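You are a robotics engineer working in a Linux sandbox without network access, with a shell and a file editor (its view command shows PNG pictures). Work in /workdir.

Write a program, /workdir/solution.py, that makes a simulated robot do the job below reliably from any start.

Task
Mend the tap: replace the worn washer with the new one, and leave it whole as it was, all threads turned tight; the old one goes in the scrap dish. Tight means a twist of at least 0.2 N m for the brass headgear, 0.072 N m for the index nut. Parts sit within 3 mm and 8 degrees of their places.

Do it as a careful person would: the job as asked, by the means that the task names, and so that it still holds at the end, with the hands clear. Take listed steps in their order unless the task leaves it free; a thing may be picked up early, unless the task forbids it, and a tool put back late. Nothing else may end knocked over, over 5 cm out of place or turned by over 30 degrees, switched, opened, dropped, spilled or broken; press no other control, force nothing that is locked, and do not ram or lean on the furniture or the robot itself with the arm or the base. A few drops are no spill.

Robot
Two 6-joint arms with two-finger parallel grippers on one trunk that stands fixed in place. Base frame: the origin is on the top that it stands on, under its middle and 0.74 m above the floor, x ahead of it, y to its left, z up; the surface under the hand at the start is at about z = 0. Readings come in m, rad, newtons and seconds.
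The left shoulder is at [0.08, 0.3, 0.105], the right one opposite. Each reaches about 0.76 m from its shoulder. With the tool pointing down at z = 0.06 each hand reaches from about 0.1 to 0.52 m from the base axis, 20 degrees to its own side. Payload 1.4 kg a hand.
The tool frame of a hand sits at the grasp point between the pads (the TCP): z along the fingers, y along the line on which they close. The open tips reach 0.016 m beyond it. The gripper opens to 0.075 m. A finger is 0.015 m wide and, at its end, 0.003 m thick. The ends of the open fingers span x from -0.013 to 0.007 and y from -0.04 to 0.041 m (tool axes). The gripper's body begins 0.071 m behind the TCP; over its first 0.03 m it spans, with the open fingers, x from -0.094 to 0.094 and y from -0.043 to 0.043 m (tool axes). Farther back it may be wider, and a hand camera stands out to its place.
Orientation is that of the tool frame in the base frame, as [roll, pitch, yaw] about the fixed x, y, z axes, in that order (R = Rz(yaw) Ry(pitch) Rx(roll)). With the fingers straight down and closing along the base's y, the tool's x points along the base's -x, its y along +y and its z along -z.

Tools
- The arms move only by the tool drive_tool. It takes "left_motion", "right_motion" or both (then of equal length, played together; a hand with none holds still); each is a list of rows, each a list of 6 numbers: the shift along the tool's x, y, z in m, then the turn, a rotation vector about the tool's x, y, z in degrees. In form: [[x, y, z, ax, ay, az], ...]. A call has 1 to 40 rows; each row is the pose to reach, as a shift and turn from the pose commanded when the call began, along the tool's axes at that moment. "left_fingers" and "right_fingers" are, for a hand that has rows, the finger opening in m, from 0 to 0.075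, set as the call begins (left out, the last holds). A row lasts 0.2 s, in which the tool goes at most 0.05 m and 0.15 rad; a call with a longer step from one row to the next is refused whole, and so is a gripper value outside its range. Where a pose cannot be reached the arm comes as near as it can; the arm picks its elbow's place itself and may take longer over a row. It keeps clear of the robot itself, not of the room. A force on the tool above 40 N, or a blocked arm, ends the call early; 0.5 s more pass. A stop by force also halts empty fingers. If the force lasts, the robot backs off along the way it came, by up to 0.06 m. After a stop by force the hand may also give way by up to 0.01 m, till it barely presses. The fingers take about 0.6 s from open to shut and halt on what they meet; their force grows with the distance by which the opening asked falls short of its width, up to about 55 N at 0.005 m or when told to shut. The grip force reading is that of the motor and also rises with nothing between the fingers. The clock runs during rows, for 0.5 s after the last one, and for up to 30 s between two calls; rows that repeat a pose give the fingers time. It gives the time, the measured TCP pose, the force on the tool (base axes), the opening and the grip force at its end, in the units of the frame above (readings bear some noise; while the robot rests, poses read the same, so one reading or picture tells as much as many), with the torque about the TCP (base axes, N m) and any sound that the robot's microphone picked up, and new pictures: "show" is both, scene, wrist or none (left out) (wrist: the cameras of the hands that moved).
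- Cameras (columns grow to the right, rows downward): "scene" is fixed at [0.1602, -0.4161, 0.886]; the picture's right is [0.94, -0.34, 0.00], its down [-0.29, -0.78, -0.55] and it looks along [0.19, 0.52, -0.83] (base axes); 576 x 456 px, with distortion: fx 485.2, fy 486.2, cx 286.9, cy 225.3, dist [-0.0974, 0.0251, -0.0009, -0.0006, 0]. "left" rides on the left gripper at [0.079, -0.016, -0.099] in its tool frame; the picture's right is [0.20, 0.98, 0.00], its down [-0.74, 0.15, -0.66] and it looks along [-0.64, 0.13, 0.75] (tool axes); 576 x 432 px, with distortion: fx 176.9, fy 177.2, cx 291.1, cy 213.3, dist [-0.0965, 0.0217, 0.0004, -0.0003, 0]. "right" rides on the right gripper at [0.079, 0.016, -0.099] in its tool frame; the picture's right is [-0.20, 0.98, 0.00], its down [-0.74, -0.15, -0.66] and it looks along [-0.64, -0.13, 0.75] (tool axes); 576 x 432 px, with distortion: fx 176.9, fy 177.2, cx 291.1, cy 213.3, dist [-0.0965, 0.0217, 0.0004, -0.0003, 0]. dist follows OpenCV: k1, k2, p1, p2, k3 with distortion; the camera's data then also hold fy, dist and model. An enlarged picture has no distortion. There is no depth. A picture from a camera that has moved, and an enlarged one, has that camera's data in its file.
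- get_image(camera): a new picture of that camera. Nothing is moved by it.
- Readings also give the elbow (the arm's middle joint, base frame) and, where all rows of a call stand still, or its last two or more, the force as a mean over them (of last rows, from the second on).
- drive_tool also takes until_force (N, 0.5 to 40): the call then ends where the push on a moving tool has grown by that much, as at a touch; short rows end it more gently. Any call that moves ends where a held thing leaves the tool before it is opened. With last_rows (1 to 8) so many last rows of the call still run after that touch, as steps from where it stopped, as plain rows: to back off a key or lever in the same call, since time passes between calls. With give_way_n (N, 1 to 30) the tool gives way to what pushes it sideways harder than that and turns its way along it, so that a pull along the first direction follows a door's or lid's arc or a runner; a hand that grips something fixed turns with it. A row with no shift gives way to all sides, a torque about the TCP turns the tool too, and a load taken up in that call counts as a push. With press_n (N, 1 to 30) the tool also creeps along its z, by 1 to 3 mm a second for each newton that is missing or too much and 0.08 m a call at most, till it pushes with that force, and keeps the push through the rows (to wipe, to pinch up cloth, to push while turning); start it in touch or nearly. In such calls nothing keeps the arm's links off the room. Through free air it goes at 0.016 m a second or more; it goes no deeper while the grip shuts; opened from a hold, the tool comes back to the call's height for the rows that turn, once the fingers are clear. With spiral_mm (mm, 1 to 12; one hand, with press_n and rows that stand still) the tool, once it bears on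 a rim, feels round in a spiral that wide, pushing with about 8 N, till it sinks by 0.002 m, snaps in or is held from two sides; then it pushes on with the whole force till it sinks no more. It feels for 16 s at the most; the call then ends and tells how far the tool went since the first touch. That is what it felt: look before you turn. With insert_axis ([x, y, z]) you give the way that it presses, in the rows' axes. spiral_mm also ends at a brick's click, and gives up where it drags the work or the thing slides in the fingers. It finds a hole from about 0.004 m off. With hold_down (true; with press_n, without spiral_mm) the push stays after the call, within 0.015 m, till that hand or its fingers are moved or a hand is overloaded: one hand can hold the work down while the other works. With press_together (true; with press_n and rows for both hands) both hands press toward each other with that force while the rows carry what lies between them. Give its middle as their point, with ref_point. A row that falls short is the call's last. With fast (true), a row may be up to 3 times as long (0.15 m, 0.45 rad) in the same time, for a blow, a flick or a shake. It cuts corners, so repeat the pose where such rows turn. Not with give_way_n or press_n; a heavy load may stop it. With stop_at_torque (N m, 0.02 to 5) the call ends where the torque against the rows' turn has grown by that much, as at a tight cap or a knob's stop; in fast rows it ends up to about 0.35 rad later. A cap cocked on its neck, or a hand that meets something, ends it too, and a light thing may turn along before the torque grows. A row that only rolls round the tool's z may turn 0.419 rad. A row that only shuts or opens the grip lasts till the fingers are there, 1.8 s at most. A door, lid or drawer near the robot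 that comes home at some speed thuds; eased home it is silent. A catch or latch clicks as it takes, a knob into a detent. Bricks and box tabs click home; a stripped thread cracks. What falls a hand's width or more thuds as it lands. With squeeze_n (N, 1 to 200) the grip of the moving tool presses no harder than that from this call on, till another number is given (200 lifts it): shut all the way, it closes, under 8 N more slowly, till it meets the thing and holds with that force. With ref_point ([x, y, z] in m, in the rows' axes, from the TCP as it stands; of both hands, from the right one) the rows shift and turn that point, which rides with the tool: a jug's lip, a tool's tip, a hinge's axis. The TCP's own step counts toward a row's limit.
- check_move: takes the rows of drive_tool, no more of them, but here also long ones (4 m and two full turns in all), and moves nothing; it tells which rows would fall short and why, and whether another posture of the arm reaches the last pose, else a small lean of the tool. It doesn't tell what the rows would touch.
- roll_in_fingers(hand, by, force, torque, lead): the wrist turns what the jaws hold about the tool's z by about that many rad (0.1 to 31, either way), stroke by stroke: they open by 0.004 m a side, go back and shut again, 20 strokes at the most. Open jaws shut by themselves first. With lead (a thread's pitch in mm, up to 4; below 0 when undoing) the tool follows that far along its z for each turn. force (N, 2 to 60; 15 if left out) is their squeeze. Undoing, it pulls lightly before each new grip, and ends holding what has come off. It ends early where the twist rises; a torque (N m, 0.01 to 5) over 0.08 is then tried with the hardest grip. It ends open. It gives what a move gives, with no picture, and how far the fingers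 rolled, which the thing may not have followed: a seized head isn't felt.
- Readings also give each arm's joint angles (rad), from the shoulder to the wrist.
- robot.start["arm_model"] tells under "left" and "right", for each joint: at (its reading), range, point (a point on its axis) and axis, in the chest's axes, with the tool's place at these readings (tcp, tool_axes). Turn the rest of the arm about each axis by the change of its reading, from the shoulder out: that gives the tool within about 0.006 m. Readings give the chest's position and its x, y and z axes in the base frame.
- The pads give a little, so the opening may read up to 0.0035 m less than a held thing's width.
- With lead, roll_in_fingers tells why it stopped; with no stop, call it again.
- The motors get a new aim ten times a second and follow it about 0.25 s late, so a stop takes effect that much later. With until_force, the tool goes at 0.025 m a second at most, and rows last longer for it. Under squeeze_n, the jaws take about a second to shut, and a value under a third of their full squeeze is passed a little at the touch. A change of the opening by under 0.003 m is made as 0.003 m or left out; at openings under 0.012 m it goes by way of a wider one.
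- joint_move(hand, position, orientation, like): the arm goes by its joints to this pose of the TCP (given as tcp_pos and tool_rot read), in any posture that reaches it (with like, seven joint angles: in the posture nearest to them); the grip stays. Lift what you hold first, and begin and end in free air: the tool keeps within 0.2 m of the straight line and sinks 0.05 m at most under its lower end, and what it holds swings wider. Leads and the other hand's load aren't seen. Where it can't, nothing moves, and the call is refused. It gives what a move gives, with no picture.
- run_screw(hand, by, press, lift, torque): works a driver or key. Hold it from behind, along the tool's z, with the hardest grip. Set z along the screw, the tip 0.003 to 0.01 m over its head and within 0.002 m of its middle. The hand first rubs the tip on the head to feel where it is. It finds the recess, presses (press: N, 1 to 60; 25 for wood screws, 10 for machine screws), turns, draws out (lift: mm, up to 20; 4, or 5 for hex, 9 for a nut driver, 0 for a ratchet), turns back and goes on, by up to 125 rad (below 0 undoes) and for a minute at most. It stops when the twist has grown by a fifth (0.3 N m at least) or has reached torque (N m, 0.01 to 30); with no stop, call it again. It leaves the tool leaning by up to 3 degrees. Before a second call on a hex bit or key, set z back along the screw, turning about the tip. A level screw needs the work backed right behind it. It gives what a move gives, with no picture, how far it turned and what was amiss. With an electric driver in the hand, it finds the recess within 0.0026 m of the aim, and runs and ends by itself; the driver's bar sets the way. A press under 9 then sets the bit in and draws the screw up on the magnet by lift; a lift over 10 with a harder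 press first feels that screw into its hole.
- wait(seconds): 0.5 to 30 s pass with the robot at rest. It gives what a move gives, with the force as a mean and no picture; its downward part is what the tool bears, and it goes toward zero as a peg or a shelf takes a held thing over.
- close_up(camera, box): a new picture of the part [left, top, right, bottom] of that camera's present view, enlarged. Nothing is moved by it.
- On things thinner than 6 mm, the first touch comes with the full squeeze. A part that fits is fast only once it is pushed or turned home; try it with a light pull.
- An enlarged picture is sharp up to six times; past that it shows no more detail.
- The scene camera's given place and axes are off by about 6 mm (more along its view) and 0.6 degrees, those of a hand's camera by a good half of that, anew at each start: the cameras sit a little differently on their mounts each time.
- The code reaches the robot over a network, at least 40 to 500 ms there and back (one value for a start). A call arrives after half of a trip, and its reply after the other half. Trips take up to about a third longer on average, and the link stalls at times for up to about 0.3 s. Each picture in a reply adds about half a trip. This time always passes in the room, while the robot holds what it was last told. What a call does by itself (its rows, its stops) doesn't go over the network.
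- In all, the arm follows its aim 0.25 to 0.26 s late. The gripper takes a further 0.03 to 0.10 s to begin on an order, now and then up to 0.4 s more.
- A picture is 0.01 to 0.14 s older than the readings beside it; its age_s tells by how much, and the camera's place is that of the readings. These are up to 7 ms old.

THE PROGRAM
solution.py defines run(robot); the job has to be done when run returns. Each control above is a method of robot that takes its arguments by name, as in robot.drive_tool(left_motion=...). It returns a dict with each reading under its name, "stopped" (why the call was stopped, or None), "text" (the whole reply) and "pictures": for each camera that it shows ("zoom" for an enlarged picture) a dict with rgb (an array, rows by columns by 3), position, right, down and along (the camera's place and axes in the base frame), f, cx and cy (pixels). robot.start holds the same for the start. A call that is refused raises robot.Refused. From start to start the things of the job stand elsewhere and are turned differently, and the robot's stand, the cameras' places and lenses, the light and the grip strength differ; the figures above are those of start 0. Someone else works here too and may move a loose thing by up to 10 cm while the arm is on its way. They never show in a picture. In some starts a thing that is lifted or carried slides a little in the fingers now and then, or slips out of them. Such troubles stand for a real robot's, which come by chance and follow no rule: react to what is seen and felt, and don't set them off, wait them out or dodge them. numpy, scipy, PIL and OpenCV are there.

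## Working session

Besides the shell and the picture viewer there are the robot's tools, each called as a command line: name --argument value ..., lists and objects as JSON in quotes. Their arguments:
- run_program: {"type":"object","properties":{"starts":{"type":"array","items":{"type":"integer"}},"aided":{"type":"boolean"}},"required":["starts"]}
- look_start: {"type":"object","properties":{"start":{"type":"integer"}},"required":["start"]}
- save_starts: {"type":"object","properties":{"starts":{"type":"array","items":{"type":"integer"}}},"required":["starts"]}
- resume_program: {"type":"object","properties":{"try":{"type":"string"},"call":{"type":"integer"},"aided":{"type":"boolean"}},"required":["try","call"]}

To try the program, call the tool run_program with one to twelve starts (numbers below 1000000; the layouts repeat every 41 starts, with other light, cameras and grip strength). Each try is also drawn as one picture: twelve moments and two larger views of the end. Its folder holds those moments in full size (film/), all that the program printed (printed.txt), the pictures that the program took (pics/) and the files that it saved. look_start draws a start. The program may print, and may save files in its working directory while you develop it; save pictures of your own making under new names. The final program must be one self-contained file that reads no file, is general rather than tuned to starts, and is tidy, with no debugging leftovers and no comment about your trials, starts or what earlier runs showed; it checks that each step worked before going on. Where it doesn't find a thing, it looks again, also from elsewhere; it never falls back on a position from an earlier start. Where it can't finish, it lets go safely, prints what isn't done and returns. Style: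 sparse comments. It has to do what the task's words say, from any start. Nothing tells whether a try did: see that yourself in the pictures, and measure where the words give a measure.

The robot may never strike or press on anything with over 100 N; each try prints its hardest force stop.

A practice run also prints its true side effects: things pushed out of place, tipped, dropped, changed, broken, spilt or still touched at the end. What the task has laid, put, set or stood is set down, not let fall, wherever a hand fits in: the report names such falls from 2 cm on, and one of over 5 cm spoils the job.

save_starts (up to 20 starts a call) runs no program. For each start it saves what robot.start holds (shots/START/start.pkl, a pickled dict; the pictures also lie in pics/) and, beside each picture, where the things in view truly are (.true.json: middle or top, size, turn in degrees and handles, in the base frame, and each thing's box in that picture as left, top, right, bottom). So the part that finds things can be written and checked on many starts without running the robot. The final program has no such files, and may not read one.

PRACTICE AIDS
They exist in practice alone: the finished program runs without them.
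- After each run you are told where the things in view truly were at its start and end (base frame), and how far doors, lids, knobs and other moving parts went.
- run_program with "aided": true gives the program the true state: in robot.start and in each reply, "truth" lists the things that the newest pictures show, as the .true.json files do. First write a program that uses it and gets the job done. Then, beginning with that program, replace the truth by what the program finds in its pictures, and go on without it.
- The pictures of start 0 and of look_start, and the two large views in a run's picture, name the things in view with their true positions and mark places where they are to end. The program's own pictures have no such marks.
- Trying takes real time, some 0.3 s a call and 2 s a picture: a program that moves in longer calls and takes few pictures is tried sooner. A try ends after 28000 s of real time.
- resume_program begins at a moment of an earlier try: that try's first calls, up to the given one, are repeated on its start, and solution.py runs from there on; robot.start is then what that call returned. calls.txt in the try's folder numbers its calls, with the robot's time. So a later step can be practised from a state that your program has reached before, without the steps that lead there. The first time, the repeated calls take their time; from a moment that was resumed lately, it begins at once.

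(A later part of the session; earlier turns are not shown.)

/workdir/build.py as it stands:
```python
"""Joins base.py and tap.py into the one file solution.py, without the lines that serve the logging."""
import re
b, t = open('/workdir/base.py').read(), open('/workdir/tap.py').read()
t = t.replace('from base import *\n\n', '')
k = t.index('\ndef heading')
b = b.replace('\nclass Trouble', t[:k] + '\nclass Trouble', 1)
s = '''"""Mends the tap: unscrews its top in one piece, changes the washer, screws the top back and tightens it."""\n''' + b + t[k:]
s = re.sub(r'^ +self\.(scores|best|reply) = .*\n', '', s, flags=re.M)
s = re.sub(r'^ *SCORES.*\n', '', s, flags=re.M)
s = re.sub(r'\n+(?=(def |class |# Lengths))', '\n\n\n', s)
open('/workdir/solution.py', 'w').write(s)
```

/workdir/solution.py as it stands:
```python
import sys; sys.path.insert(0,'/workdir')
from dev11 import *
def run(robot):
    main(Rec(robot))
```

```bash
cd /workdir && python build.py; for s in 414 455; do echo == $s; grep -h "near\|LOST\|pull\|END" runs/058_start$s/dev.txt | cut -c1-170; done
```

```text
== 414
28    near [ 68 223] [120 255] far (array([ 68, 224]), array([120, 255])) took ('near', array([-0.6, -4.6,  6. ]), array([0. , 0.4, 0.1]))
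30    near [ 83 206] [120 236] far (array([ 85, 206]), array([120, 236])) took ('near', array([ 0.6, -1.2, -2. ]), array([ 0.1,  0.7, -0. ]))
88    near [ 99 197] [113 220] far (array([ 99, 197]), array([113, 220])) took ('near', array([-1.4, -3.2,  5.7]), array([0.3, 0.4, 0. ]))
98    near [ 82 180] [120 205] far (array([ 82, 180]), array([120, 205])) took ('near', array([-0.4,  4.3, -5.4]), array([0.7, 0.4, 0.1]))
108    near [ 62 216] [ 80 244] far (array([ 62, 216]), array([ 80, 244])) took ('near', array([-4.8, -5.9, -2.3]), array([-0.2,  0.2,  0.1]))
110    near [ 50 188] [ 80 213] far (array([ 50, 188]), array([ 80, 213])) took ('near', array([-5.5, -8.4, -1.1]), array([-0. ,  0.2,  0.1]))
112    near [ 29 157] [ 72 187] far (array([ 29, 157]), array([ 72, 187])) took ('near', array([ 0.7, -1.1,  1.3]), array([0.1, 0.2, 0.1]))
118    near [ 42 189] [ 80 201] far (array([ 42, 189]), array([ 80, 201])) took ('near', array([-0.2,  0.2, -0.3]), array([0.1, 0.2, 0.2]))
124    near [ 30 100] [ 89 178] far (array([ 71, 166]), array([ 88, 184])) took ('FAR', array([29.2, 12.1,  8.4]), array([ 0.8,  0.2, -0.4]))
127    near [ 39 152] [ 62 181] far (array([ 37, 153]), array([ 62, 181])) took ('near', array([6. , 2.5, 0.8]), array([2.1, 0.3, 0.1]))
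131    near [  0 124] [  0 134] far None took ('near', array([0.3, 0.2, 0.3]), array([1.5, 0.5, 0.5]))
134    near [  0 132] [  0 140] far (array([  0, 131]), array([  0, 140])) took ('near', array([0.2, 0.2, 4.1]), array([1.3, 0.5, 0.4]))
147    near [ 76 179] [120 226] far (array([ 70, 208]), array([120, 228])) took ('FAR', array([-12.3,  -5.5, -13.3]), array([-0.4,  0.8, -0.6]))
152    near [ 84 187] [120 206] far (array([ 84, 187]), array([120, 206])) took ('near', array([-0. , -1.3,  1.5]), array([0.1, 0.4, 0.1]))
155    near [ 85 183] [120 202] far (array([ 85, 184]), array([120, 202])) took ('near', array([ 1. , -0.1,  1.2]), array([ 0.2,  0.3, -0.1]))
187    near [ 63 206] [ 80 221] far (array([ 63, 206]), array([ 80, 221])) took ('near', array([-1.3, -3.9,  7.9]), array([-0.2,  0.2,  0.2]))
191    near [ 76 151] [112 206] far (array([ 76, 151]), array([112, 206])) took ('near', array([-0.5, -1.8,  1.3]), array([0.5, 0.6, 0.1]))
194    near [ 88 133] [113 186] far (array([ 89, 133]), array([113, 186])) took ('near', array([-2.4, -0.2, -2.9]), array([ 0.4,  0.5, -0.2]))
203    near [ 76 213] [120 247] far (array([ 76, 213]), array([120, 247])) took ('near', array([7.5, 2.6, 2.4]), array([0.1, 0.2, 0.2]))
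206    near [ 68 215] [120 250] far (array([ 66, 215]), array([120, 250])) took ('near', array([ 0.7,  0.3, -1.9]), array([0.4, 0.5, 0.1]))
231    near [ 95 178] [120 252] far (array([ 95, 178]), array([120, 252])) took ('near', array([ 0.8, -0.6,  1.8]), array([ 0.4,  0.3, -0. ]))
297    near [ 47 196] [ 80 235] far (array([ 47, 198]), array([ 80, 235])) took ('near', array([-0.3, -0.3, -1.3]), array([0. , 0.3, 0.1]))
308    near [ 77 210] [120 252] far (array([ 77, 210]), array([120, 252])) took ('near', array([ 1.1, -1.1,  2.6]), array([ 0.3,  0.3, -0. ]))
308 pull 27 27 0.68 headgear [  0   0 100] y-65 t0 | handle [  0   0 121] y-90 t0 | nut [  0   0 139] y-115 t0
313 END headgear [  0   0 100] y-65 t0 | handle [  0   0 121] y-90 t0 | nut [  0   0 139] y-115 t0 | new [ 1  0 65] y14 t0 | worn [ -1 175  33] y-62 t0 | seal [ 0  0 69] 
== 455
18    near [ 58 220] [120 252] far (array([ 58, 221]), array([120, 252])) took ('near', array([0.1, 2.2, 5.8]), array([0.1, 0.1, 0.2]))
20    near [ 84 215] [120 235] far (array([ 84, 215]), array([120, 235])) took ('near', array([-0., -0., -1.]), array([-0.2,  0.3,  0. ]))
82    near [ 92 192] [142 216] far (array([ 92, 192]), array([142, 216])) took ('near', array([ 0.2, -3.5,  2.6]), array([ 0.2,  0.3, -0.2]))
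91    near [ 65 178] [120 201] far (array([ 63, 178]), array([120, 201])) took ('near', array([ 0.5,  3.2, -2.3]), array([0.4, 0.1, 0.2]))
102    near [ 64 213] [ 80 238] far (array([ 64, 213]), array([ 80, 238])) took ('near', array([-0.9, -4.2, -0.8]), array([-0.2,  0.1, -0.3]))
104    near [ 57 176] [ 80 201] far (array([ 56, 176]), array([ 80, 201])) took ('near', array([-0.9, -4.9, -0.5]), array([-0. ,  0. ,  0.1]))
106    near [ 27 149] [ 68 179] far None took ('near', array([ 1.9, -1.5,  1.1]), array([0.1, 0.5, 0.2]))
112    near [ 39 177] [ 78 190] far (array([ 39, 177]), array([ 78, 190])) took ('near', array([-0.9,  0.8, -0.7]), array([-0. , -0.1, -0.1]))
118    near [ 71 161] [ 89 179] far (array([ 71, 162]), array([ 89, 179])) took ('near', array([11.9, 10.1,  4. ]), array([0.5, 0.1, 0. ]))
121    near [ 42 161] [ 66 186] far (array([ 43, 161]), array([ 66, 186])) took ('near', array([1.8, 3.5, 0.6]), array([ 1.2,  0.4, -0. ]))
124    near [  0 128] [  0 136] far None took ('near', array([ 0.2, -0.8,  0.5]), array([ 0.1,  0. , -0. ]))
127    near [  0 131] [  0 141] far (array([  0, 132]), array([  0, 141])) took ('near', array([-0.5,  0.2,  2.1]), array([0.8, 0.4, 0. ]))
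149    near [ 70 192] [117 212] far (array([ 70, 192]), array([117, 212])) took ('near', array([-0.3, -5.9, -2.9]), array([-0.3, -0. ,  0.3]))
154    near [ 65 175] [119 198] far (array([ 66, 175]), array([118, 197])) took ('near', array([ 3.4,  0.4, -1.8]), array([-0.3,  0.4, -0.7]))
157    near [ 70 176] [118 191] far (array([ 71, 176]), array([118, 191])) took ('near', array([ 0.6, -0. ,  0.2]), array([0.1, 0.2, 0.1]))
183    near [ 71 174] [118 191] far (array([ 70, 174]), array([118, 191])) took ('near', array([1.1, 1. , 0.1]), array([0.1, 0.2, 0.1]))
215    near [ 69 177] [120 197] far (array([ 71, 177]), array([120, 198])) took ('near', array([-1.4, -1.2,  1.3]), array([ 0.3,  0.1, -0.1]))
237    near [ 71 202] [118 217] far (array([ 71, 202]), array([118, 217])) took ('near', array([-2.2, -3.9,  5.2]), array([ 0.3, -0. ,  0.3]))
241    near [ 78 148] [112 197] far (array([ 78, 148]), array([112, 197])) took ('near', array([ 0. , -2.4,  0.8]), array([ 0.3,  0.4, -0. ]))
244    near [ 82 117] [105 172] far (array([ 82, 117]), array([105, 172])) took ('near', array([-0.2,  0.3, -1.5]), array([0.3, 0.4, 0.1]))
254    near [ 59 212] [120 248] far (array([ 60, 212]), array([120, 248])) took ('near', array([1.5, 3.5, 0.5]), array([ 0.1, -0. ,  0.1]))
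257    near [ 62 204] [120 241] far (array([ 61, 204]), array([120, 241])) took ('near', array([ 0.4,  0.3, -0.6]), array([ 0.1,  0.2, -0. ]))
282    near [ 95 176] [120 249] far (array([ 95, 176]), array([120, 249])) took ('near', array([ 1.7, -0.2,  1.4]), array([0.1, 0.4, 0. ]))
348    near [ 96 152] [120 243] far (array([ 96, 152]), array([120, 243])) took ('near', array([-0.1, -0.7, -0.3]), array([ 0.3,  0.2, -0. ]))
366    near [ 46 189] [120 245] far (array([ 50, 190]), array([120, 245])) took ('near', array([-0.8, -0.9,  0.4]), array([ 0.1, -0.1,  0.2]))
366 pull 26 26 0.74 headgear [  0   0 100] y-65 t0 | handle [  0   0 121] y-90 t0 | nut [  0   0 139] y-119 t0
371 END headgear [  0   0 100] y-65 t0 | handle [  0   0 121] y-90 t0 | nut [  0   0 139] y-119 t0 | new [-1  0 65] y5 t0 | worn [  1 175  33] y-61 t0 | seal [ 0  0 69] y
```

```bash
cd /workdir && awk '$1>=124 && $1<=236' runs/058_start455/dev.txt | grep -v near | cut -c1-260
```

```text
124 look p [ -60.2 -241.9  166.4] yaw -60 tilt 29.0 side 0.0 gap 25.8 Tz 0.02
127 look p [ -60.7 -242.9   53.4] yaw -60 tilt 22.7 side 0.2 gap 25.8 Tz 0.00
128 confirm new washer [ -62.1 -243.1    9. ] up [  0.   0. 100.] 0.299 new [ -63 -243   29] y-22 t0
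144 reach [ -62.1 -243.1   39.5] p [ -61.8 -243.    38.7] yaw -61 tilt 21.6 side 0.1 gap 25.8 Tz 0.06
145 grip True p [ -59.4 -247.4   44.6] yaw -61 tilt 22.7 side 0.1 gap 6.4 Tz -0.02 42.7
146 == fetch None t 303
149 look p [ -0.   -3.2 119.3] yaw -32 tilt 22.3 side -0.3 gap 6.4 Tz -0.01
152 == watch None t 318
154 look p [ 2.6 -1.8 85.7] yaw -34 tilt 22.2 side -0.4 gap 6.4 Tz 0.01
155 gauge True [31.] p [-1.2  0.7 86.5] yaw -34 tilt 22.2 side -0.4 gap 6.4 Tz 0.01 point [22.4  0.  44.5] lean 22.1 new [ -1  -1 107] y6 t1
157 look p [ 0.6 -0.2 78.4] yaw -33 tilt 23.4 side -0.4 gap 6.4 Tz 0.01
168 gauge True [31.] p [-0.1 -1.1 76.5] yaw -33 tilt 23.0 side -0.4 gap 6.4 Tz -0.01 point [22.1  0.  44.5] lean 22.2 new [ 0 -1 96] y7 t0
177 gauge True [33.] p [ 0.2 -0.5 77. ] yaw -33 tilt 23.1 side -0.4 gap 6.4 Tz -0.02 point [22.2  0.  44.2] lean 22.2 new [ 0 -2 97] y6 t0
178 sink 0.07 True p [-0.5 -0.  68.2] yaw -33 tilt 21.7 side -0.4 gap 6.4 Tz 0.00
179 sink 0.064 False p [-0.5 -0.1 67.5] yaw -33 tilt 21.7 side -0.4 gap 6.4 Tz 0.00
181 gauge True [35.] p [ 0.3 -1.  81.1] yaw -33 tilt 23.7 side -0.4 gap 6.4 Tz 0.00 point [22.2  0.  44.3] lean 22.9 new [  0  -2 101] y6 t1
183 look p [ 0.8  0.7 78.2] yaw -33 tilt 24.0 side -0.0 gap 6.4 Tz -0.02
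194 gauge True [32.] p [-0.8  0.  76.4] yaw -33 tilt 23.5 side -0.0 gap 6.4 Tz -0.01 point [22.1 -0.  44.2] lean 22.0 new [-2 -1 96] y6 t0
205 gauge True [32.] p [-0.6  0.7 76.5] yaw -33 tilt 23.7 side -0.1 gap 6.4 Tz 0.02 point [22.9 -0.  44.3] lean 22.9 new [-2 -2 97] y6 t0
209 gauge True [35.] p [ 1.  -0.4 77.1] yaw -33 tilt 24.0 side -0.0 gap 6.4 Tz 0.00 point [22.7  0.  44.1] lean 23.3 new [ 0 -3 97] y6 t1
210 sink 0.07 True p [ 0.2 -0.2 70.1] yaw -33 tilt 22.9 side -0.1 gap 6.4 Tz -0.01
211 sink 0.064 False p [ 0.3  0.4 67.9] yaw -33 tilt 22.6 side -0.1 gap 6.4 Tz 0.03
213 gauge True [34.] p [ 1.4 -0.3 81. ] yaw -33 tilt 24.7 side -0.0 gap 6.4 Tz -0.02 point [22.9  0.  44.7] lean 22.2 new [  0  -3 101] y6 t1
215 look p [-3.7  1.9 74.9] yaw -33 tilt 22.1 side 0.2 gap 6.4 Tz -0.01
220 gauge True [32.] p [ 2.5  0.2 76.3] yaw -33 tilt 23.1 side 0.3 gap 6.4 Tz -0.01 point [21.6  0.  45.2] lean 23.2 new [ 2  0 96] y6 t0
227 gauge True [33.] p [ 0.6  1.1 77.1] yaw -33 tilt 23.0 side 0.3 gap 6.4 Tz -0.01 point [22.1  0.  45.3] lean 23.0 new [ 0 -1 97] y6 t1
228 sink 0.07 True p [ 0.1  1.6 69.8] yaw -33 tilt 21.8 side 0.2 gap 6.4 Tz 0.01
229 sink 0.064 True p [-0.8  1.6 63.2] yaw -33 tilt 20.8 side 0.2 gap 6.4 Tz -0.02
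231 sink 0.0445 True p [-0.8  0.8 45. ] yaw -33 tilt 22.7 side 0.1 gap 6.4 Tz 0.01
232 == seat_washer None t 420
234 stem new washer 0.08499999999999999 True [26.5  0.   0.2 -0.1 -0.9]
234 stem new washer 0.10099999999999999 False [-0.   0.   2.8 -0.9 -4.3]
234 seated new washer True new [ 0 -1 65] y6 t0
234 == washer_seated True t 0
```

```bash
cd /workdir && python build.py && cp solution.py solution_v11.py && cp base.py base_v11.py && cp tap.py tap_v11.py && python -c "import ast;ast.parse(open('solution.py').read())" && grep -n "SCORES\|self.scores\|self.reply\|open(\|truth\|import " solution.py; python -m pyflakes solution.py 2>&1 | head; awk 'length>135' solution.py | wc -l
```

```text
2:from collections import namedtuple
3:from itertools import product
5:import cv2
6:import numpy as np
7:from scipy.ndimage import gaussian_filter1d
8:from scipy.spatial.transform import Rotation
python3.13: No module named pyflakes
0
```

run_program --starts '[411,413,415,417,419,421,423,425,427,429,430,496]'

```text
start 411: the program ran to its end; ended at 223 s after 96 calls; force stops 0; side effects: none; picture: runs/059_start411/film.png
truly, at the start (base frame, m): new washer middle [0.463, 0.051, 0.029], turned 140.0 degrees; brass headgear middle [0.375, 0.2, 0.1], turned -90.0 degrees; chrome shroud middle [0.375, 0.2, 0.086], turned -90.0 degrees; cross handle middle [0.375, 0.2, 0.121], turned -90.0 degrees; marker ring middle [0.375, 0.2, 0.129], turned -90.0 degrees; index nut middle [0.375, 0.2, 0.139], turned -90.0 degrees; tap scrap top [0.375, 0.375, 0.013], turned -90.0 degrees; red shorts middle [0.412, -0.195, 0.033], its own corners (two of the hem, then the upper outer ends) [[0.363, -0.184, 0.001], [0.369, -0.302, 0.001], [0.478, -0.314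, 0.004], [0.504, -0.166, 0.003]], the middle of its top edge [0.433, -0.271, 0.001], 18% lying open; scrap dish middle [0.375, 0.375, 0.02], turned -90.0 degrees; spare tap body middle [0.358, 0.2, 0.039], turned -90.0 degrees; tap mending board middle [0.345, 0.2, 0.005], turned -90.0 degrees; tap leaflet middle [0.656, 0.23, 0.133], turned -89.0 degrees; teal t-shirt middle [0.419, 0.625, 0.035], its own corners (two of the hem, then the upper outer ends) [[0.338, 0.63, 0.002], [0.414, 0.648, 0.001], [0.435, 0.527, 0.001], [0.358, 0.698, 0.003]], the middle of its top edge [0.511, 0.572, 0.002], 17% lying open; tea towel middle [0.722, -0.161, 0.191], its own corners [[0.856, -0.15, 0.088], [0.611, -0.15, 0.066], [0.593, -0.172, 0.082], [0.833, -0.166, 0.065]], 10% lying open
truly, at the end (base frame, m): new washer middle [0.463, 0.051, 0.029], turned 140.0 degrees; fibre seal middle [0.375, 0.2, 0.069], turned -90.0 degrees; brass headgear middle [0.416, 0.254, 0.064], turned -6.0 degrees; chrome shroud middle [0.416, 0.254, 0.051], turned -6.0 degrees; cross handle middle [0.416, 0.254, 0.085], turned -5.0 degrees; marker ring middle [0.416, 0.254, 0.093], turned -5.0 degrees; index nut middle [0.416, 0.254, 0.103], turned -5.0 degrees; worn washer middle [0.375, 0.2, 0.065], turned -90.0 degrees; tap scrap top [0.375, 0.375, 0.013], turned -90.0 degrees; spare tap body middle [0.358, 0.2, 0.039], turned -90.0 degrees; tap mending board middle [0.345, 0.2, 0.005], turned -90.0 degrees; scrap dish middle [0.375, 0.375, 0.02], turned -90.0 degrees; tap leaflet middle [0.656, 0.23, 0.133], turned -89.0 degrees; red shorts middle [0.412, -0.195, 0.033], its own corners (two of the hem, then the upper outer ends) [[0.363, -0.184, 0.001], [0.369, -0.302, 0.001], [0.478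, -0.314, 0.004], [0.504, -0.166, 0.003]], the middle of its top edge [0.433, -0.271, 0.001], 18% lying open; teal t-shirt middle [0.419, 0.625, 0.035], its own corners (two of the hem, then the upper outer ends) [[0.338, 0.63, 0.002], [0.414, 0.648, 0.001], [0.435, 0.527, 0.001], [0.358, 0.698, 0.003]], the middle of its top edge [0.511, 0.572, 0.002], 17% lying open
Stopped, as a place is out of reach. Not done: take the top off the tap; put the worn washer in the scrap dish; fit the new washer; screw the top back in; tighten both threads

start 413: the program ran to its end; ended at 584 s after 293 calls; force stops 0; side effects: none; picture: runs/059_start413/film.png
truly, at the start (base frame, m): new washer middle [0.365, 0.022, 0.029], turned -56.0 degrees; brass headgear middle [0.375, 0.15, 0.1], turned -90.0 degrees; chrome shroud middle [0.375, 0.15, 0.086], turned -90.0 degrees; cross handle middle [0.375, 0.15, 0.121], turned -90.0 degrees; marker ring middle [0.375, 0.15, 0.129], turned -90.0 degrees; index nut middle [0.375, 0.15, 0.139], turned -90.0 degrees; tap scrap top [0.375, 0.325, 0.013], turned -90.0 degrees; red shorts middle [0.412, -0.245, 0.033], its own corners (two of the hem, then the upper outer ends) [[0.363, -0.234, 0.001], [0.369, -0.352, 0.001], [0.478, -0.364, 0.004], [0.504, -0.216, 0.003]], the middle of its top edge [0.433, -0.321, 0.001], 18% lying open; scrap dish middle [0.375, 0.325, 0.02], turned -90.0 degrees; spare tap body middle [0.358, 0.15, 0.039], turned -90.0 degrees; tap mending board middle [0.345, 0.15, 0.005], turned -90.0 degrees; tap leaflet middle [0.671, 0.204, 0.133], turned -84.0 degrees; teal t-shirt middle [0.419, 0.575, 0.035], its own corners (two of the hem, then the upper outer ends) [[0.338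, 0.58, 0.002], [0.414, 0.598, 0.001], [0.435, 0.477, 0.001], [0.358, 0.648, 0.003]], the middle of its top edge [0.511, 0.522, 0.002], 17% lying open; tea towel middle [0.722, -0.211, 0.191], its own corners [[0.856, -0.2, 0.088], [0.611, -0.2, 0.066], [0.593, -0.222, 0.082], [0.833, -0.216, 0.065]], 10% lying open
truly, at the end (base frame, m): brass headgear middle [0.375, 0.15, 0.1], turned -65.0 degrees; chrome shroud middle [0.375, 0.15, 0.086], turned -65.0 degrees; cross handle middle [0.375, 0.15, 0.121], turned -90.0 degrees; marker ring middle [0.375, 0.15, 0.129], turned -90.0 degrees; index nut middle [0.375, 0.15, 0.139], turned -125.0 degrees; worn washer middle [0.375, 0.326, 0.033], turned -60.0 degrees; tap scrap top [0.375, 0.325, 0.013], turned -90.0 degrees; spare tap body middle [0.358, 0.15, 0.039], turned -90.0 degrees; tap mending board middle [0.345, 0.15, 0.005], turned -90.0 degrees; scrap dish middle [0.375, 0.325, 0.02], turned -90.0 degrees; red shorts middle [0.412, -0.245, 0.033], its own corners (two of the hem, then the upper outer ends) [[0.363, -0.234, 0.001], [0.369, -0.352, 0.001], [0.478, -0.364, 0.004], [0.504, -0.216, 0.003]], the middle of its top edge [0.433, -0.321, 0.001], 18% lying open; tap leaflet middle [0.671, 0.204, 0.133], turned -84.0 degrees; tea towel middle [0.722, -0.211, 0.191], its own corners [[0.856, -0.2, 0.088], [0.611, -0.2, 0.066], [0.593, -0.222, 0.082], [0.833, -0.216, 0.065]], 10% lying open

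start 415: the program ran to its end; ended at 640 s after 274 calls; force stops 0; side effects: none; picture: runs/059_start415/film.png
truly, at the start (base frame, m): new washer middle [0.392, 0.039, 0.029], turned 69.0 degrees; brass headgear middle [0.375, 0.2, 0.1], turned -90.0 degrees; chrome shroud middle [0.375, 0.2, 0.086], turned -90.0 degrees; cross handle middle [0.375, 0.2, 0.121], turned -90.0 degrees; marker ring middle [0.375, 0.2, 0.129], turned -90.0 degrees; index nut middle [0.375, 0.2, 0.139], turned -90.0 degrees; tap scrap top [0.375, 0.375, 0.013], turned -90.0 degrees; red shorts middle [0.412, -0.195, 0.033], its own corners (two of the hem, then the upper outer ends) [[0.363, -0.184, 0.001], [0.369, -0.302, 0.001], [0.478, -0.314, 0.004], [0.504, -0.166, 0.003]], the middle of its top edge [0.433, -0.271, 0.001], 18% lying open; spare tap body middle [0.358, 0.2, 0.039], turned -90.0 degrees; scrap dish middle [0.375, 0.375, 0.02], turned -90.0 degrees; tap mending board middle [0.345, 0.2, 0.005], turned -90.0 degrees; tap leaflet middle [0.66, 0.239, 0.133], turned -87.0 degrees; teal t-shirt middle [0.419, 0.625, 0.035], its own corners (two of the hem, then the upper outer ends) [[0.338, 0.63, 0.002], [0.414, 0.648, 0.001], [0.435, 0.527, 0.001], [0.358, 0.698, 0.003]], the middle of its top edge [0.511, 0.572, 0.002], 17% lying open; tea towel middle [0.722, -0.161, 0.191], its own corners [[0.856, -0.15, 0.088], [0.611, -0.15, 0.066], [0.593, -0.172, 0.082], [0.833, -0.166, 0.065]], 10% lying open
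truly, at the end (base frame, m): brass headgear middle [0.375, 0.2, 0.1], turned -64.0 degrees; chrome shroud middle [0.375, 0.2, 0.086], turned -64.0 degrees; cross handle middle [0.375, 0.2, 0.121], turned -90.0 degrees; marker ring middle [0.375, 0.2, 0.129], turned -90.0 degrees; index nut middle [0.375, 0.2, 0.139], turned -120.0 degrees; worn washer middle [0.374, 0.374, 0.033], turned -61.0 degrees; tap scrap top [0.375, 0.375, 0.013], turned -90.0 degrees; spare tap body middle [0.358, 0.2, 0.039], turned -90.0 degrees; tap mending board middle [0.345, 0.2, 0.005], turned -90.0 degrees; scrap dish middle [0.375, 0.375, 0.02], turned -90.0 degrees; red shorts middle [0.412, -0.195, 0.033], its own corners (two of the hem, then the upper outer ends) [[0.363, -0.184, 0.001], [0.369, -0.302, 0.001], [0.478, -0.314, 0.004], [0.504, -0.166, 0.003]], the middle of its top edge [0.433, -0.271, 0.001], 18% lying open; tap leaflet middle [0.66, 0.239, 0.133], turned -87.0 degrees

start 417: the program ran to its end; ended at 669 s after 285 calls; force stops 0; side effects: none; picture: runs/059_start417/film.png
truly, at the start (base frame, m): new washer middle [0.434, -0.027, 0.029], turned 155.0 degrees; brass headgear middle [0.375, 0.2, 0.1], turned -90.0 degrees; chrome shroud middle [0.375, 0.2, 0.086], turned -90.0 degrees; cross handle middle [0.375, 0.2, 0.121], turned -90.0 degrees; marker ring middle [0.375, 0.2, 0.129], turned -90.0 degrees; index nut middle [0.375, 0.2, 0.139], turned -90.0 degrees; tap scrap top [0.375, 0.375, 0.013], turned -90.0 degrees; scrap dish middle [0.375, 0.375, 0.02], turned -90.0 degrees; spare tap body middle [0.358, 0.2, 0.039], turned -90.0 degrees; red shorts middle [0.412, -0.195, 0.033], its own corners (two of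 the hem, then the upper outer ends) [[0.363, -0.184, 0.001], [0.369, -0.302, 0.001], [0.478, -0.314, 0.004], [0.504, -0.166, 0.003]], the middle of its top edge [0.433, -0.271, 0.001], 18% lying open; tap mending board middle [0.345, 0.2, 0.005], turned -90.0 degrees; tap leaflet middle [0.645, 0.273, 0.133], turned -90.0 degrees; teal t-shirt middle [0.419, 0.625, 0.035], its own corners (two of the hem, then the upper outer ends) [[0.338, 0.63, 0.002], [0.414, 0.648, 0.001], [0.435, 0.527, 0.001], [0.358, 0.698, 0.003]], the middle of its top edge [0.511, 0.572, 0.002], 17% lying open; tea towel middle [0.722, -0.161, 0.191], its own corners [[0.856, -0.15, 0.088], [0.611, -0.15, 0.066], [0.593, -0.172, 0.082], [0.833, -0.166, 0.065]], 10% lying open
truly, at the end (base frame, m): brass headgear middle [0.375, 0.2, 0.1], turned -66.0 degrees; chrome shroud middle [0.375, 0.2, 0.086], turned -66.0 degrees; cross handle middle [0.375, 0.2, 0.121], turned -91.0 degrees; marker ring middle [0.375, 0.2, 0.129], turned -91.0 degrees; index nut middle [0.375, 0.2, 0.139], turned -124.0 degrees; worn washer middle [0.374, 0.375, 0.033], turned -59.0 degrees; tap scrap top [0.375, 0.375, 0.013], turned -90.0 degrees; spare tap body middle [0.358, 0.2, 0.039], turned -90.0 degrees; tap mending board middle [0.345, 0.2, 0.005], turned -90.0 degrees; scrap dish middle [0.375, 0.375, 0.02], turned -90.0 degrees; red shorts middle [0.412, -0.195, 0.033], its own corners (two of the hem, then the upper outer ends) [[0.363, -0.184, 0.001], [0.369, -0.302, 0.001], [0.478, -0.314, 0.004], [0.504, -0.166, 0.003]], the middle of its top edge [0.433, -0.271, 0.001], 18% lying open; tap leaflet middle [0.645, 0.273, 0.133], turned -90.0 degrees; tea towel middle [0.722, -0.161, 0.191],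 its own corners [[0.856, -0.15, 0.088], [0.611, -0.15, 0.066], [0.593, -0.172, 0.082], [0.833, -0.166, 0.065]], 10% lying open

start 419: the program ran to its end; ended at 638 s after 284 calls; force stops 0; side effects: none; picture: runs/059_start419/film.png
truly, at the start (base frame, m): new washer middle [0.324, 0.096, 0.029], turned 12.0 degrees; brass headgear middle [0.325, 0.2, 0.1], turned -90.0 degrees; chrome shroud middle [0.325, 0.2, 0.086], turned -90.0 degrees; cross handle middle [0.325, 0.2, 0.121], turned -90.0 degrees; marker ring middle [0.325, 0.2, 0.129], turned -90.0 degrees; index nut middle [0.325, 0.2, 0.139], turned -90.0 degrees; tap scrap top [0.325, 0.375, 0.013], turned -90.0 degrees; red shorts middle [0.362, -0.195, 0.033], its own corners (two of the hem, then the upper outer ends) [[0.313, -0.184, 0.001], [0.319, -0.302, 0.001], [0.428, -0.314, 0.004], [0.454, -0.166, 0.003]], the middle of its top edge [0.383, -0.271, 0.001], 18% lying open; scrap dish middle [0.325, 0.375, 0.02], turned -90.0 degrees; spare tap body middle [0.308, 0.2, 0.039], turned -90.0 degrees; tap mending board middle [0.295, 0.2, 0.005], turned -90.0 degrees; tap leaflet middle [0.632, 0.22, 0.133], turned -100.0 degrees; tea towel middle [0.672, -0.161, 0.191], its own corners [[0.806, -0.15, 0.088], [0.561, -0.15, 0.066], [0.543, -0.172, 0.082], [0.783, -0.166, 0.065]], 10% lying open; teal t-shirt middle [0.369, 0.625, 0.035], its own corners (two of the hem, then the upper outer ends) [[0.288, 0.63, 0.002], [0.364, 0.648, 0.001], [0.385, 0.527, 0.001], [0.308, 0.698, 0.003]], the middle of its top edge [0.461, 0.572, 0.002], 17% lying open; tea towel middle [0.734, -0.159, -0.104], its own corners [[0.877, -0.149, -0.205], [0.611, -0.146, -0.229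], [0.592, -0.165, -0.205], [0.863, -0.168, -0.225]], 10% lying open
truly, at the end (base frame, m): brass headgear middle [0.325, 0.2, 0.1], turned -65.0 degrees; chrome shroud middle [0.325, 0.2, 0.086], turned -65.0 degrees; cross handle middle [0.325, 0.2, 0.121], turned -89.0 degrees; marker ring middle [0.325, 0.2, 0.129], turned -89.0 degrees; index nut middle [0.325, 0.2, 0.139], turned -120.0 degrees; worn washer middle [0.323, 0.375, 0.033], turned -56.0 degrees; tap scrap top [0.325, 0.375, 0.013], turned -90.0 degrees; spare tap body middle [0.308, 0.2, 0.039], turned -90.0 degrees; tap mending board middle [0.295, 0.2, 0.005], turned -90.0 degrees; scrap dish middle [0.325, 0.375, 0.02], turned -90.0 degrees; red shorts middle [0.362, -0.195, 0.033], its own corners (two of the hem, then the upper outer ends) [[0.313, -0.184, 0.001], [0.319, -0.302, 0.001], [0.428, -0.314, 0.004], [0.454, -0.166, 0.003]], the middle of its top edge [0.383, -0.271, 0.001], 18% lying open; tap leaflet middle [0.632, 0.22, 0.133], turned -100.0 degrees; tea towel middle [0.672, -0.161, 0.191], its own corners [[0.806, -0.15, 0.088], [0.561, -0.15, 0.066], [0.543, -0.172, 0.082], [0.783, -0.166, 0.065]], 10% lying open

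start 421: the program ran to its end; ended at 665 s after 290 calls; force stops 0; side effects: none; picture: runs/059_start421/film.png
truly, at the start (base frame, m): new washer middle [0.304, 0.039, 0.029], turned -17.0 degrees; chrome shroud middle [0.325, 0.15, 0.086], turned -90.0 degrees; cross handle middle [0.325, 0.15, 0.121], turned -90.0 degrees; marker ring middle [0.325, 0.15, 0.129], turned -90.0 degrees; index nut middle [0.325, 0.15, 0.139], turned -90.0 degrees; tap scrap top [0.325, 0.325, 0.013], turned -90.0 degrees; red shorts middle [0.362, -0.245, 0.033], its own corners (two of the hem, then the upper outer ends) [[0.313, -0.234, 0.001], [0.319, -0.352, 0.001], [0.428, -0.364, 0.004], [0.454, -0.216, 0.003]], the middle of its top edge [0.383, -0.321, 0.001], 18% lying open; scrap dish middle [0.325, 0.325, 0.02], turned -90.0 degrees; spare tap body middle [0.308, 0.15, 0.039], turned -90.0 degrees; tap mending board middle [0.295, 0.15, 0.005], turned -90.0 degrees; tap leaflet middle [0.633, 0.149, 0.133], turned -96.0 degrees; tea towel middle [0.672, -0.211, 0.191], its own corners [[0.806, -0.2, 0.088], [0.561, -0.2, 0.066], [0.543, -0.222, 0.082], [0.783, -0.216, 0.065]], 10% lying open; teal t-shirt middle [0.369, 0.575, 0.035], its own corners (two of the hem, then the upper outer ends) [[0.288, 0.58, 0.002], [0.364, 0.598, 0.001], [0.385, 0.477, 0.001], [0.308, 0.648, 0.003]], the middle of its top edge [0.461, 0.522, 0.002], 17% lying open; tea towel middle [0.734, -0.209, -0.104], its own corners [[0.877, -0.199, -0.205], [0.611, -0.196, -0.229], [0.592, -0.215, -0.205], [0.863, -0.218, -0.225]], 10% lying open
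truly, at the end (base frame, m): brass headgear middle [0.325, 0.15, 0.1], turned -64.0 degrees; chrome shroud middle [0.325, 0.15, 0.086], turned -64.0 degrees; cross handle middle [0.325, 0.15, 0.121], turned -89.0 degrees; marker ring middle [0.325, 0.15, 0.129], turned -89.0 degrees; index nut middle [0.325, 0.15, 0.139], turned -108.0 degrees; worn washer middle [0.323, 0.325, 0.033], turned -56.0 degrees; tap scrap top [0.325, 0.325, 0.013], turned -90.0 degrees; spare tap body middle [0.308, 0.15, 0.039], turned -90.0 degrees; tap mending board middle [0.295, 0.15, 0.005], turned -90.0 degrees; scrap dish middle [0.325, 0.325, 0.02], turned -90.0 degrees; red shorts middle [0.362, -0.245, 0.033], its own corners (two of the hem, then the upper outer ends) [[0.313, -0.234, 0.001], [0.319, -0.352, 0.001], [0.428, -0.364, 0.004], [0.454, -0.216, 0.003]], the middle of its top edge [0.383, -0.321, 0.001], 18% lying open; tap leaflet middle [0.633, 0.149, 0.133], turned -96.0 degrees; tea towel middle [0.672, -0.211, 0.191], its own corners [[0.806, -0.2, 0.088], [0.561, -0.2, 0.066], [0.543, -0.222, 0.082], [0.783, -0.216, 0.065]], 10% lying open

start 423: the program ran to its end; ended at 658 s after 325 calls; force stops 0; side effects: none; picture: runs/059_start423/film.png
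truly, at the start (base frame, m): new washer middle [0.325, 0.077, 0.029], turned -109.0 degrees; brass headgear middle [0.325, 0.2, 0.1], turned -90.0 degrees; chrome shroud middle [0.325, 0.2, 0.086], turned -90.0 degrees; cross handle middle [0.325, 0.2, 0.121], turned -90.0 degrees; marker ring middle [0.325, 0.2, 0.129], turned -90.0 degrees; index nut middle [0.325, 0.2, 0.139], turned -90.0 degrees; tap scrap top [0.325, 0.375, 0.013], turned -90.0 degrees; red shorts middle [0.362, -0.195, 0.033], its own corners (two of the hem, then the upper outer ends) [[0.313, -0.184, 0.001], [0.319, -0.302, 0.001], [0.428, -0.314, 0.004], [0.454, -0.166, 0.003]], the middle of its top edge [0.383, -0.271, 0.001], 18% lying open; scrap dish middle [0.325, 0.375, 0.02], turned -90.0 degrees; spare tap body middle [0.308, 0.2, 0.039], turned -90.0 degrees; tap mending board middle [0.295, 0.2, 0.005], turned -90.0 degrees; tap leaflet middle [0.633, 0.234, 0.133], turned -99.0 degrees; tea towel middle [0.672, -0.161, 0.191], its own corners [[0.806, -0.15, 0.088], [0.561, -0.15, 0.066], [0.543, -0.172, 0.082], [0.783, -0.166, 0.065]], 10% lying open; teal t-shirt middle [0.369, 0.625, 0.035], its own corners (two of the hem, then the upper outer ends) [[0.288, 0.63, 0.002], [0.364, 0.648, 0.001], [0.385, 0.527, 0.001], [0.308, 0.698, 0.003]], the middle of its top edge [0.461, 0.572, 0.002], 17% lying open; tea towel middle [0.734, -0.159, -0.104], its own corners [[0.877, -0.149, -0.205], [0.611, -0.146, -0.229], [0.592, -0.165, -0.205], [0.863, -0.168, -0.225]], 10% lying open
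truly, at the end (base frame, m): brass headgear middle [0.325, 0.2, 0.1], turned -65.0 degrees; chrome shroud middle [0.325, 0.2, 0.086], turned -65.0 degrees; cross handle middle [0.325, 0.2, 0.121], turned -89.0 degrees; marker ring middle [0.325, 0.2, 0.129], turned -89.0 degrees; index nut middle [0.325, 0.2, 0.139], turned -126.0 degrees; worn washer middle [0.324, 0.375, 0.033], turned -56.0 degrees; tap scrap top [0.325, 0.375, 0.013], turned -90.0 degrees; spare tap body middle [0.308, 0.2, 0.039], turned -90.0 degrees; tap mending board middle [0.295, 0.2, 0.005], turned -90.0 degrees; scrap dish middle [0.325, 0.375, 0.02], turned -90.0 degrees; red shorts middle [0.362, -0.195, 0.033], its own corners (two of the hem, then the upper outer ends) [[0.313, -0.184, 0.001], [0.319, -0.302, 0.001], [0.428, -0.314, 0.004], [0.454, -0.166, 0.003]], the middle of its top edge [0.383, -0.271, 0.001], 18% lying open; tap leaflet middle [0.633, 0.234, 0.133], turned -99.0 degrees; tea towel middle [0.672, -0.161, 0.191], its own corners [[0.806, -0.15, 0.088], [0.561, -0.15, 0.066], [0.543, -0.172, 0.082], [0.783, -0.166, 0.065]], 10% lying open

start 425: the program ran to its end; ended at 597 s after 299 calls; force stops 0; side effects: none; picture: runs/059_start425/film.png
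truly, at the start (base frame, m): new washer middle [0.416, -0.012, 0.029], turned -141.0 degrees; chrome shroud middle [0.325, 0.15, 0.086], turned -90.0 degrees; cross handle middle [0.325, 0.15, 0.121], turned -90.0 degrees; marker ring middle [0.325, 0.15, 0.129], turned -90.0 degrees; index nut middle [0.325, 0.15, 0.139], turned -90.0 degrees; tap scrap top [0.325, 0.325, 0.013], turned -90.0 degrees; red shorts middle [0.362, -0.245, 0.033], its own corners (two of the hem, then the upper outer ends) [[0.313, -0.234, 0.001], [0.319, -0.352, 0.001], [0.428, -0.364, 0.004], [0.454, -0.216, 0.003]], the middle of its top edge [0.383, -0.321, 0.001], 18% lying open; scrap dish middle [0.325, 0.325, 0.02], turned -90.0 degrees; spare tap body middle [0.308, 0.15, 0.039], turned -90.0 degrees; tap mending board middle [0.295, 0.15, 0.005], turned -90.0 degrees; tap leaflet middle [0.625, 0.166, 0.133], turned -79.0 degrees; teal t-shirt middle [0.369, 0.575, 0.035], its own corners (two of the hem, then the upper outer ends) [[0.288, 0.58, 0.002], [0.364, 0.598, 0.001], [0.385, 0.477, 0.001], [0.308, 0.648, 0.003]], the middle of its top edge [0.461, 0.522, 0.002], 17% lying open; tea towel middle [0.675, -0.202, 0.191], its own corners [[0.814, -0.195, 0.088], [0.564, -0.188, 0.066], [0.538, -0.213, 0.082], [0.789, -0.21, 0.063]], 9% lying open; tea towel middle [0.736, -0.202, -0.104], its own corners [[0.884, -0.193, -0.207], [0.61, -0.183, -0.23], [0.59, -0.207, -0.205], [0.87, -0.213, -0.224]], 11% lying open
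truly, at the end (base frame, m): brass headgear middle [0.325, 0.15, 0.1], turned -66.0 degrees; chrome shroud middle [0.325, 0.149, 0.086], turned -65.0 degrees; cross handle middle [0.325, 0.15, 0.121], turned -90.0 degrees; marker ring middle [0.325, 0.15, 0.129], turned -90.0 degrees; index nut middle [0.325, 0.15, 0.139], turned -119.0 degrees; worn washer middle [0.327, 0.325, 0.033], turned -53.0 degrees; tap scrap top [0.325, 0.325, 0.013], turned -90.0 degrees; spare tap body middle [0.308, 0.15, 0.039], turned -90.0 degrees; tap mending board middle [0.295, 0.15, 0.005], turned -90.0 degrees; scrap dish middle [0.325, 0.325, 0.02], turned -90.0 degrees; red shorts middle [0.362, -0.245, 0.033], its own corners (two of the hem, then the upper outer ends) [[0.313, -0.234, 0.001], [0.319, -0.352, 0.001], [0.428, -0.364, 0.004], [0.454, -0.216, 0.003]], the middle of its top edge [0.383, -0.321, 0.001], 18% lying open; tap leaflet middle [0.625, 0.166, 0.133], turned -79.0 degrees; tea towel middle [0.675, -0.202, 0.191], its own corners [[0.814, -0.195, 0.088], [0.564, -0.188, 0.066], [0.538, -0.213, 0.082], [0.789, -0.21, 0.063]], 9% lying open

start 427: the program ran to its end; ended at 667 s after 298 calls; force stops 0; side effects: none; picture: runs/059_start427/film.png
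truly, at the start (base frame, m): new washer middle [0.419, -0.112, 0.029], turned -112.0 degrees; chrome shroud middle [0.375, 0.1, 0.086], turned -90.0 degrees; cross handle middle [0.375, 0.1, 0.121], turned -90.0 degrees; marker ring middle [0.375, 0.1, 0.129], turned -90.0 degrees; index nut middle [0.375, 0.1, 0.139], turned -90.0 degrees; tap scrap top [0.375, 0.275, 0.013], turned -90.0 degrees; red shorts middle [0.411, -0.294, 0.033], its own corners (two of the hem, then the upper outer ends) [[0.363, -0.284, 0.001], [0.369, -0.402, 0.001], [0.478, -0.414, 0.005], [0.504, -0.266, 0.003]], the middle of its top edge [0.433, -0.371, 0.001], 18% lying open; scrap dish middle [0.375, 0.275, 0.02], turned -90.0 degrees; spare tap body middle [0.358, 0.1, 0.039], turned -90.0 degrees; tap mending board middle [0.345, 0.1, 0.005], turned -90.0 degrees; teal t-shirt middle [0.419, 0.525, 0.035], its own corners (two of the hem, then the upper outer ends) [[0.338, 0.53, 0.002], [0.414, 0.548, 0.001], [0.435, 0.427, 0.001], [0.358, 0.598, 0.003]], the middle of its top edge [0.511, 0.472, 0.002], 17% lying open; tea towel middle [0.723, -0.258, 0.191], its own corners [[0.857, -0.249, 0.087], [0.612, -0.246, 0.066], [0.593, -0.27, 0.082], [0.835, -0.264, 0.065]], 10% lying open; tap leaflet middle [0.69, 0.113, 0.133], turned -79.0 degrees
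truly, at the end (base frame, m): brass headgear middle [0.375, 0.1, 0.1], turned -63.0 degrees; chrome shroud middle [0.375, 0.1, 0.086], turned -63.0 degrees; cross handle middle [0.375, 0.1, 0.121], turned -89.0 degrees; marker ring middle [0.375, 0.1, 0.129], turned -89.0 degrees; index nut middle [0.375, 0.1, 0.139], turned -101.0 degrees; worn washer middle [0.374, 0.275, 0.033], turned -60.0 degrees; tap scrap top [0.375, 0.275, 0.013], turned -90.0 degrees; spare tap body middle [0.358, 0.1, 0.039], turned -90.0 degrees; tap mending board middle [0.345, 0.1, 0.005], turned -90.0 degrees; scrap dish middle [0.375, 0.275, 0.02], turned -90.0 degrees; red shorts middle [0.411, -0.294, 0.033], its own corners (two of the hem, then the upper outer ends) [[0.363, -0.284, 0.001], [0.369, -0.402, 0.001], [0.478, -0.414, 0.004], [0.504, -0.266, 0.003]], the middle of its top edge [0.433, -0.371, 0.001], 18% lying open; tap leaflet middle [0.69, 0.113, 0.133], turned -79.0 degrees; tea towel middle [0.723, -0.258, 0.191], its own corners [[0.857, -0.249, 0.087], [0.612, -0.246, 0.066], [0.593, -0.27, 0.082], [0.835, -0.264, 0.065]], 10% lying open

start 429: the program ran to its end; ended at 676 s after 339 calls; force stops 0; side effects: none; picture: runs/059_start429/film.png
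truly, at the start (base frame, m): new washer middle [0.362, -0.121, 0.029], turned -72.0 degrees; brass headgear middle [0.325, 0.1, 0.1], turned -90.0 degrees; chrome shroud middle [0.325, 0.1, 0.086], turned -90.0 degrees; cross handle middle [0.325, 0.1, 0.121], turned -90.0 degrees; marker ring middle [0.325, 0.1, 0.129], turned -90.0 degrees; index nut middle [0.325, 0.1, 0.139], turned -90.0 degrees; tap scrap top [0.325, 0.275, 0.013], turned -90.0 degrees; red shorts middle [0.362, -0.295, 0.033], its own corners (two of the hem, then the upper outer ends) [[0.313, -0.284, 0.001], [0.319, -0.402, 0.001], [0.428, -0.414, 0.004], [0.454, -0.266, 0.003]], the middle of its top edge [0.383, -0.371, 0.001], 18% lying open; scrap dish middle [0.325, 0.275, 0.02], turned -90.0 degrees; spare tap body middle [0.308, 0.1, 0.039], turned -90.0 degrees; tap mending board middle [0.295, 0.1, 0.005], turned -90.0 degrees; teal t-shirt middle [0.369, 0.525, 0.035], its own corners (two of the hem, then the upper outer ends) [[0.288, 0.53, 0.002], [0.364, 0.548, 0.001], [0.385, 0.427, 0.001], [0.308, 0.598, 0.003]], the middle of its top edge [0.461, 0.472, 0.002], 17% lying open; tap leaflet middle [0.61, 0.109, 0.133], turned -91.0 degrees; tea towel middle [0.672, -0.261, 0.191], its own corners [[0.806, -0.25, 0.088], [0.561, -0.25, 0.066], [0.543, -0.272, 0.082], [0.783, -0.266, 0.065]], 10% lying open; tea towel middle [0.734, -0.259, -0.104], its own corners [[0.877, -0.249, -0.205], [0.611, -0.246, -0.229], [0.592, -0.265, -0.205], [0.863, -0.268, -0.225]], 10% lying open
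truly, at the end (base frame, m): brass headgear middle [0.325, 0.1, 0.1], turned -66.0 degrees; chrome shroud middle [0.326, 0.1, 0.086], turned -68.0 degrees; cross handle middle [0.325, 0.1, 0.121], turned -90.0 degrees; marker ring middle [0.325, 0.1, 0.129], turned -90.0 degrees; index nut middle [0.325, 0.1, 0.139], turned -107.0 degrees; worn washer middle [0.325, 0.275, 0.033], turned -58.0 degrees; tap scrap top [0.325, 0.275, 0.013], turned -90.0 degrees; spare tap body middle [0.308, 0.1, 0.039], turned -90.0 degrees; tap mending board middle [0.295, 0.1, 0.005], turned -90.0 degrees; red shorts middle [0.362, -0.295, 0.033], its own corners (two of the hem, then the upper outer ends) [[0.313, -0.284, 0.001], [0.319, -0.402, 0.001], [0.428, -0.414, 0.004], [0.454, -0.266, 0.003]], the middle of its top edge [0.383, -0.371, 0.001], 18% lying open; scrap dish middle [0.325, 0.275, 0.02], turned -90.0 degrees; tap leaflet middle [0.61, 0.109, 0.133], turned -91.0 degrees; tea towel middle [0.672, -0.261, 0.191], its own corners [[0.806, -0.25, 0.088], [0.561, -0.25, 0.066], [0.543, -0.272, 0.082], [0.783, -0.266, 0.065]], 10% lying open

start 430: the program ran to its end; ended at 617 s after 308 calls; force stops 0; side effects: none; picture: runs/059_start430/film.png
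truly, at the start (base frame, m): new washer middle [0.306, 0.062, 0.029], turned 178.0 degrees; brass headgear middle [0.325, 0.2, 0.1], turned -90.0 degrees; chrome shroud middle [0.325, 0.2, 0.086], turned -90.0 degrees; cross handle middle [0.325, 0.2, 0.121], turned -90.0 degrees; marker ring middle [0.325, 0.2, 0.129], turned -90.0 degrees; index nut middle [0.325, 0.2, 0.139], turned -90.0 degrees; tap scrap top [0.325, 0.375, 0.013], turned -90.0 degrees; red shorts middle [0.362, -0.195, 0.033], its own corners (two of the hem, then the upper outer ends) [[0.313, -0.184, 0.001], [0.319, -0.302, 0.001], [0.428, -0.314, 0.004], [0.454, -0.166, 0.003]], the middle of its top edge [0.383, -0.271, 0.001], 18% lying open; scrap dish middle [0.325, 0.375, 0.02], turned -90.0 degrees; spare tap body middle [0.308, 0.2, 0.039], turned -90.0 degrees; tap mending board middle [0.295, 0.2, 0.005], turned -90.0 degrees; tap leaflet middle [0.6, 0.228, 0.133], turned -86.0 degrees; tea towel middle [0.672, -0.161, 0.191], its own corners [[0.806, -0.15, 0.088], [0.561, -0.15, 0.066], [0.543, -0.172, 0.082], [0.783, -0.166, 0.065]], 10% lying open; teal t-shirt middle [0.369, 0.625, 0.035], its own corners (two of the hem, then the upper outer ends) [[0.288, 0.63, 0.002], [0.364, 0.648, 0.001], [0.385, 0.527, 0.001], [0.308, 0.698, 0.003]], the middle of its top edge [0.461, 0.572, 0.002], 17% lying open; tea towel middle [0.734, -0.159, -0.104], its own corners [[0.877, -0.149, -0.205], [0.611, -0.146, -0.229], [0.592, -0.165, -0.205], [0.863, -0.168, -0.225]], 10% lying open
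truly, at the end (base frame, m): brass headgear middle [0.325, 0.2, 0.1], turned -64.0 degrees; chrome shroud middle [0.325, 0.2, 0.086], turned -64.0 degrees; cross handle middle [0.325, 0.2, 0.121], turned -90.0 degrees; marker ring middle [0.325, 0.2, 0.129], turned -90.0 degrees; index nut middle [0.325, 0.2, 0.139], turned -120.0 degrees; worn washer middle [0.324, 0.374, 0.033], turned -54.0 degrees; tap scrap top [0.325, 0.375, 0.013], turned -90.0 degrees; spare tap body middle [0.308, 0.2, 0.039], turned -90.0 degrees; tap mending board middle [0.295, 0.2, 0.005], turned -90.0 degrees; scrap dish middle [0.325, 0.375, 0.02], turned -90.0 degrees; red shorts middle [0.362, -0.195, 0.033], its own corners (two of the hem, then the upper outer ends) [[0.313, -0.184, 0.001], [0.319, -0.302, 0.001], [0.428, -0.314, 0.004], [0.454, -0.166, 0.003]], the middle of its top edge [0.383, -0.271, 0.001], 18% lying open; tap leaflet middle [0.6, 0.228, 0.133], turned -86.0 degrees; tea towel middle [0.672, -0.161, 0.191], its own corners [[0.806, -0.15, 0.088], [0.561, -0.15, 0.066], [0.543, -0.172, 0.082], [0.783, -0.166, 0.065]], 10% lying open

start 496: the program ran to its end; ended at 603 s after 291 calls; force stops 0; side effects: none; picture: runs/059_start496/film.png
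truly, at the start (base frame, m): new washer middle [0.312, -0.143, 0.029], turned -22.0 degrees; brass headgear middle [0.375, 0.1, 0.1], turned -90.0 degrees; chrome shroud middle [0.375, 0.1, 0.086], turned -90.0 degrees; cross handle middle [0.375, 0.1, 0.121], turned -90.0 degrees; marker ring middle [0.375, 0.1, 0.129], turned -90.0 degrees; index nut middle [0.375, 0.1, 0.139], turned -90.0 degrees; tap scrap top [0.375, 0.275, 0.013], turned -90.0 degrees; red shorts middle [0.41, -0.294, 0.033], its own corners (two of the hem, then the upper outer ends) [[0.363, -0.284, 0.001], [0.369, -0.402, 0.001], [0.478, -0.414, 0.005], [0.504, -0.266, 0.003]], the middle of its top edge [0.433, -0.371, 0.001], 18% lying open; scrap dish middle [0.375, 0.275, 0.02], turned -90.0 degrees; spare tap body middle [0.358, 0.1, 0.039], turned -90.0 degrees; tap mending board middle [0.345, 0.1, 0.005], turned -90.0 degrees; teal t-shirt middle [0.419, 0.525, 0.035], its own corners (two of the hem, then the upper outer ends) [[0.338, 0.53, 0.002], [0.414, 0.548, 0.001], [0.435, 0.427, 0.001], [0.358, 0.598, 0.003]], the middle of its top edge [0.511, 0.472, 0.002], 17% lying open; tap leaflet middle [0.655, 0.121, 0.133], turned -85.0 degrees; tea towel middle [0.722, -0.261, 0.191], its own corners [[0.856, -0.25, 0.088], [0.611, -0.25, 0.066], [0.593, -0.272, 0.082], [0.833, -0.266, 0.065]], 10% lying open
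truly, at the end (base frame, m): brass headgear middle [0.375, 0.1, 0.1], turned -64.0 degrees; chrome shroud middle [0.375, 0.1, 0.086], turned -65.0 degrees; cross handle middle [0.375, 0.1, 0.121], turned -90.0 degrees; marker ring middle [0.375, 0.1, 0.129], turned -90.0 degrees; index nut middle [0.375, 0.1, 0.139], turned -102.0 degrees; worn washer middle [0.375, 0.274, 0.033], turned -61.0 degrees; tap scrap top [0.375, 0.275, 0.013], turned -90.0 degrees; spare tap body middle [0.358, 0.1, 0.039], turned -90.0 degrees; tap mending board middle [0.345, 0.1, 0.005], turned -90.0 degrees; red shorts middle [0.411, -0.294, 0.033], its own corners (two of the hem, then the upper outer ends) [[0.363, -0.284, 0.001], [0.369, -0.402, 0.001], [0.478, -0.414, 0.005], [0.504, -0.266, 0.003]], the middle of its top edge [0.433, -0.371, 0.001], 18% lying open; scrap dish middle [0.375, 0.275, 0.02], turned -90.0 degrees; tap leaflet middle [0.655, 0.121, 0.133], turned -85.0 degrees; tea towel middle [0.722, -0.261, 0.191], its own corners [[0.856, -0.25, 0.088], [0.611, -0.25, 0.066], [0.593, -0.272, 0.082], [0.833, -0.266, 0.065]], 10% lying open
```

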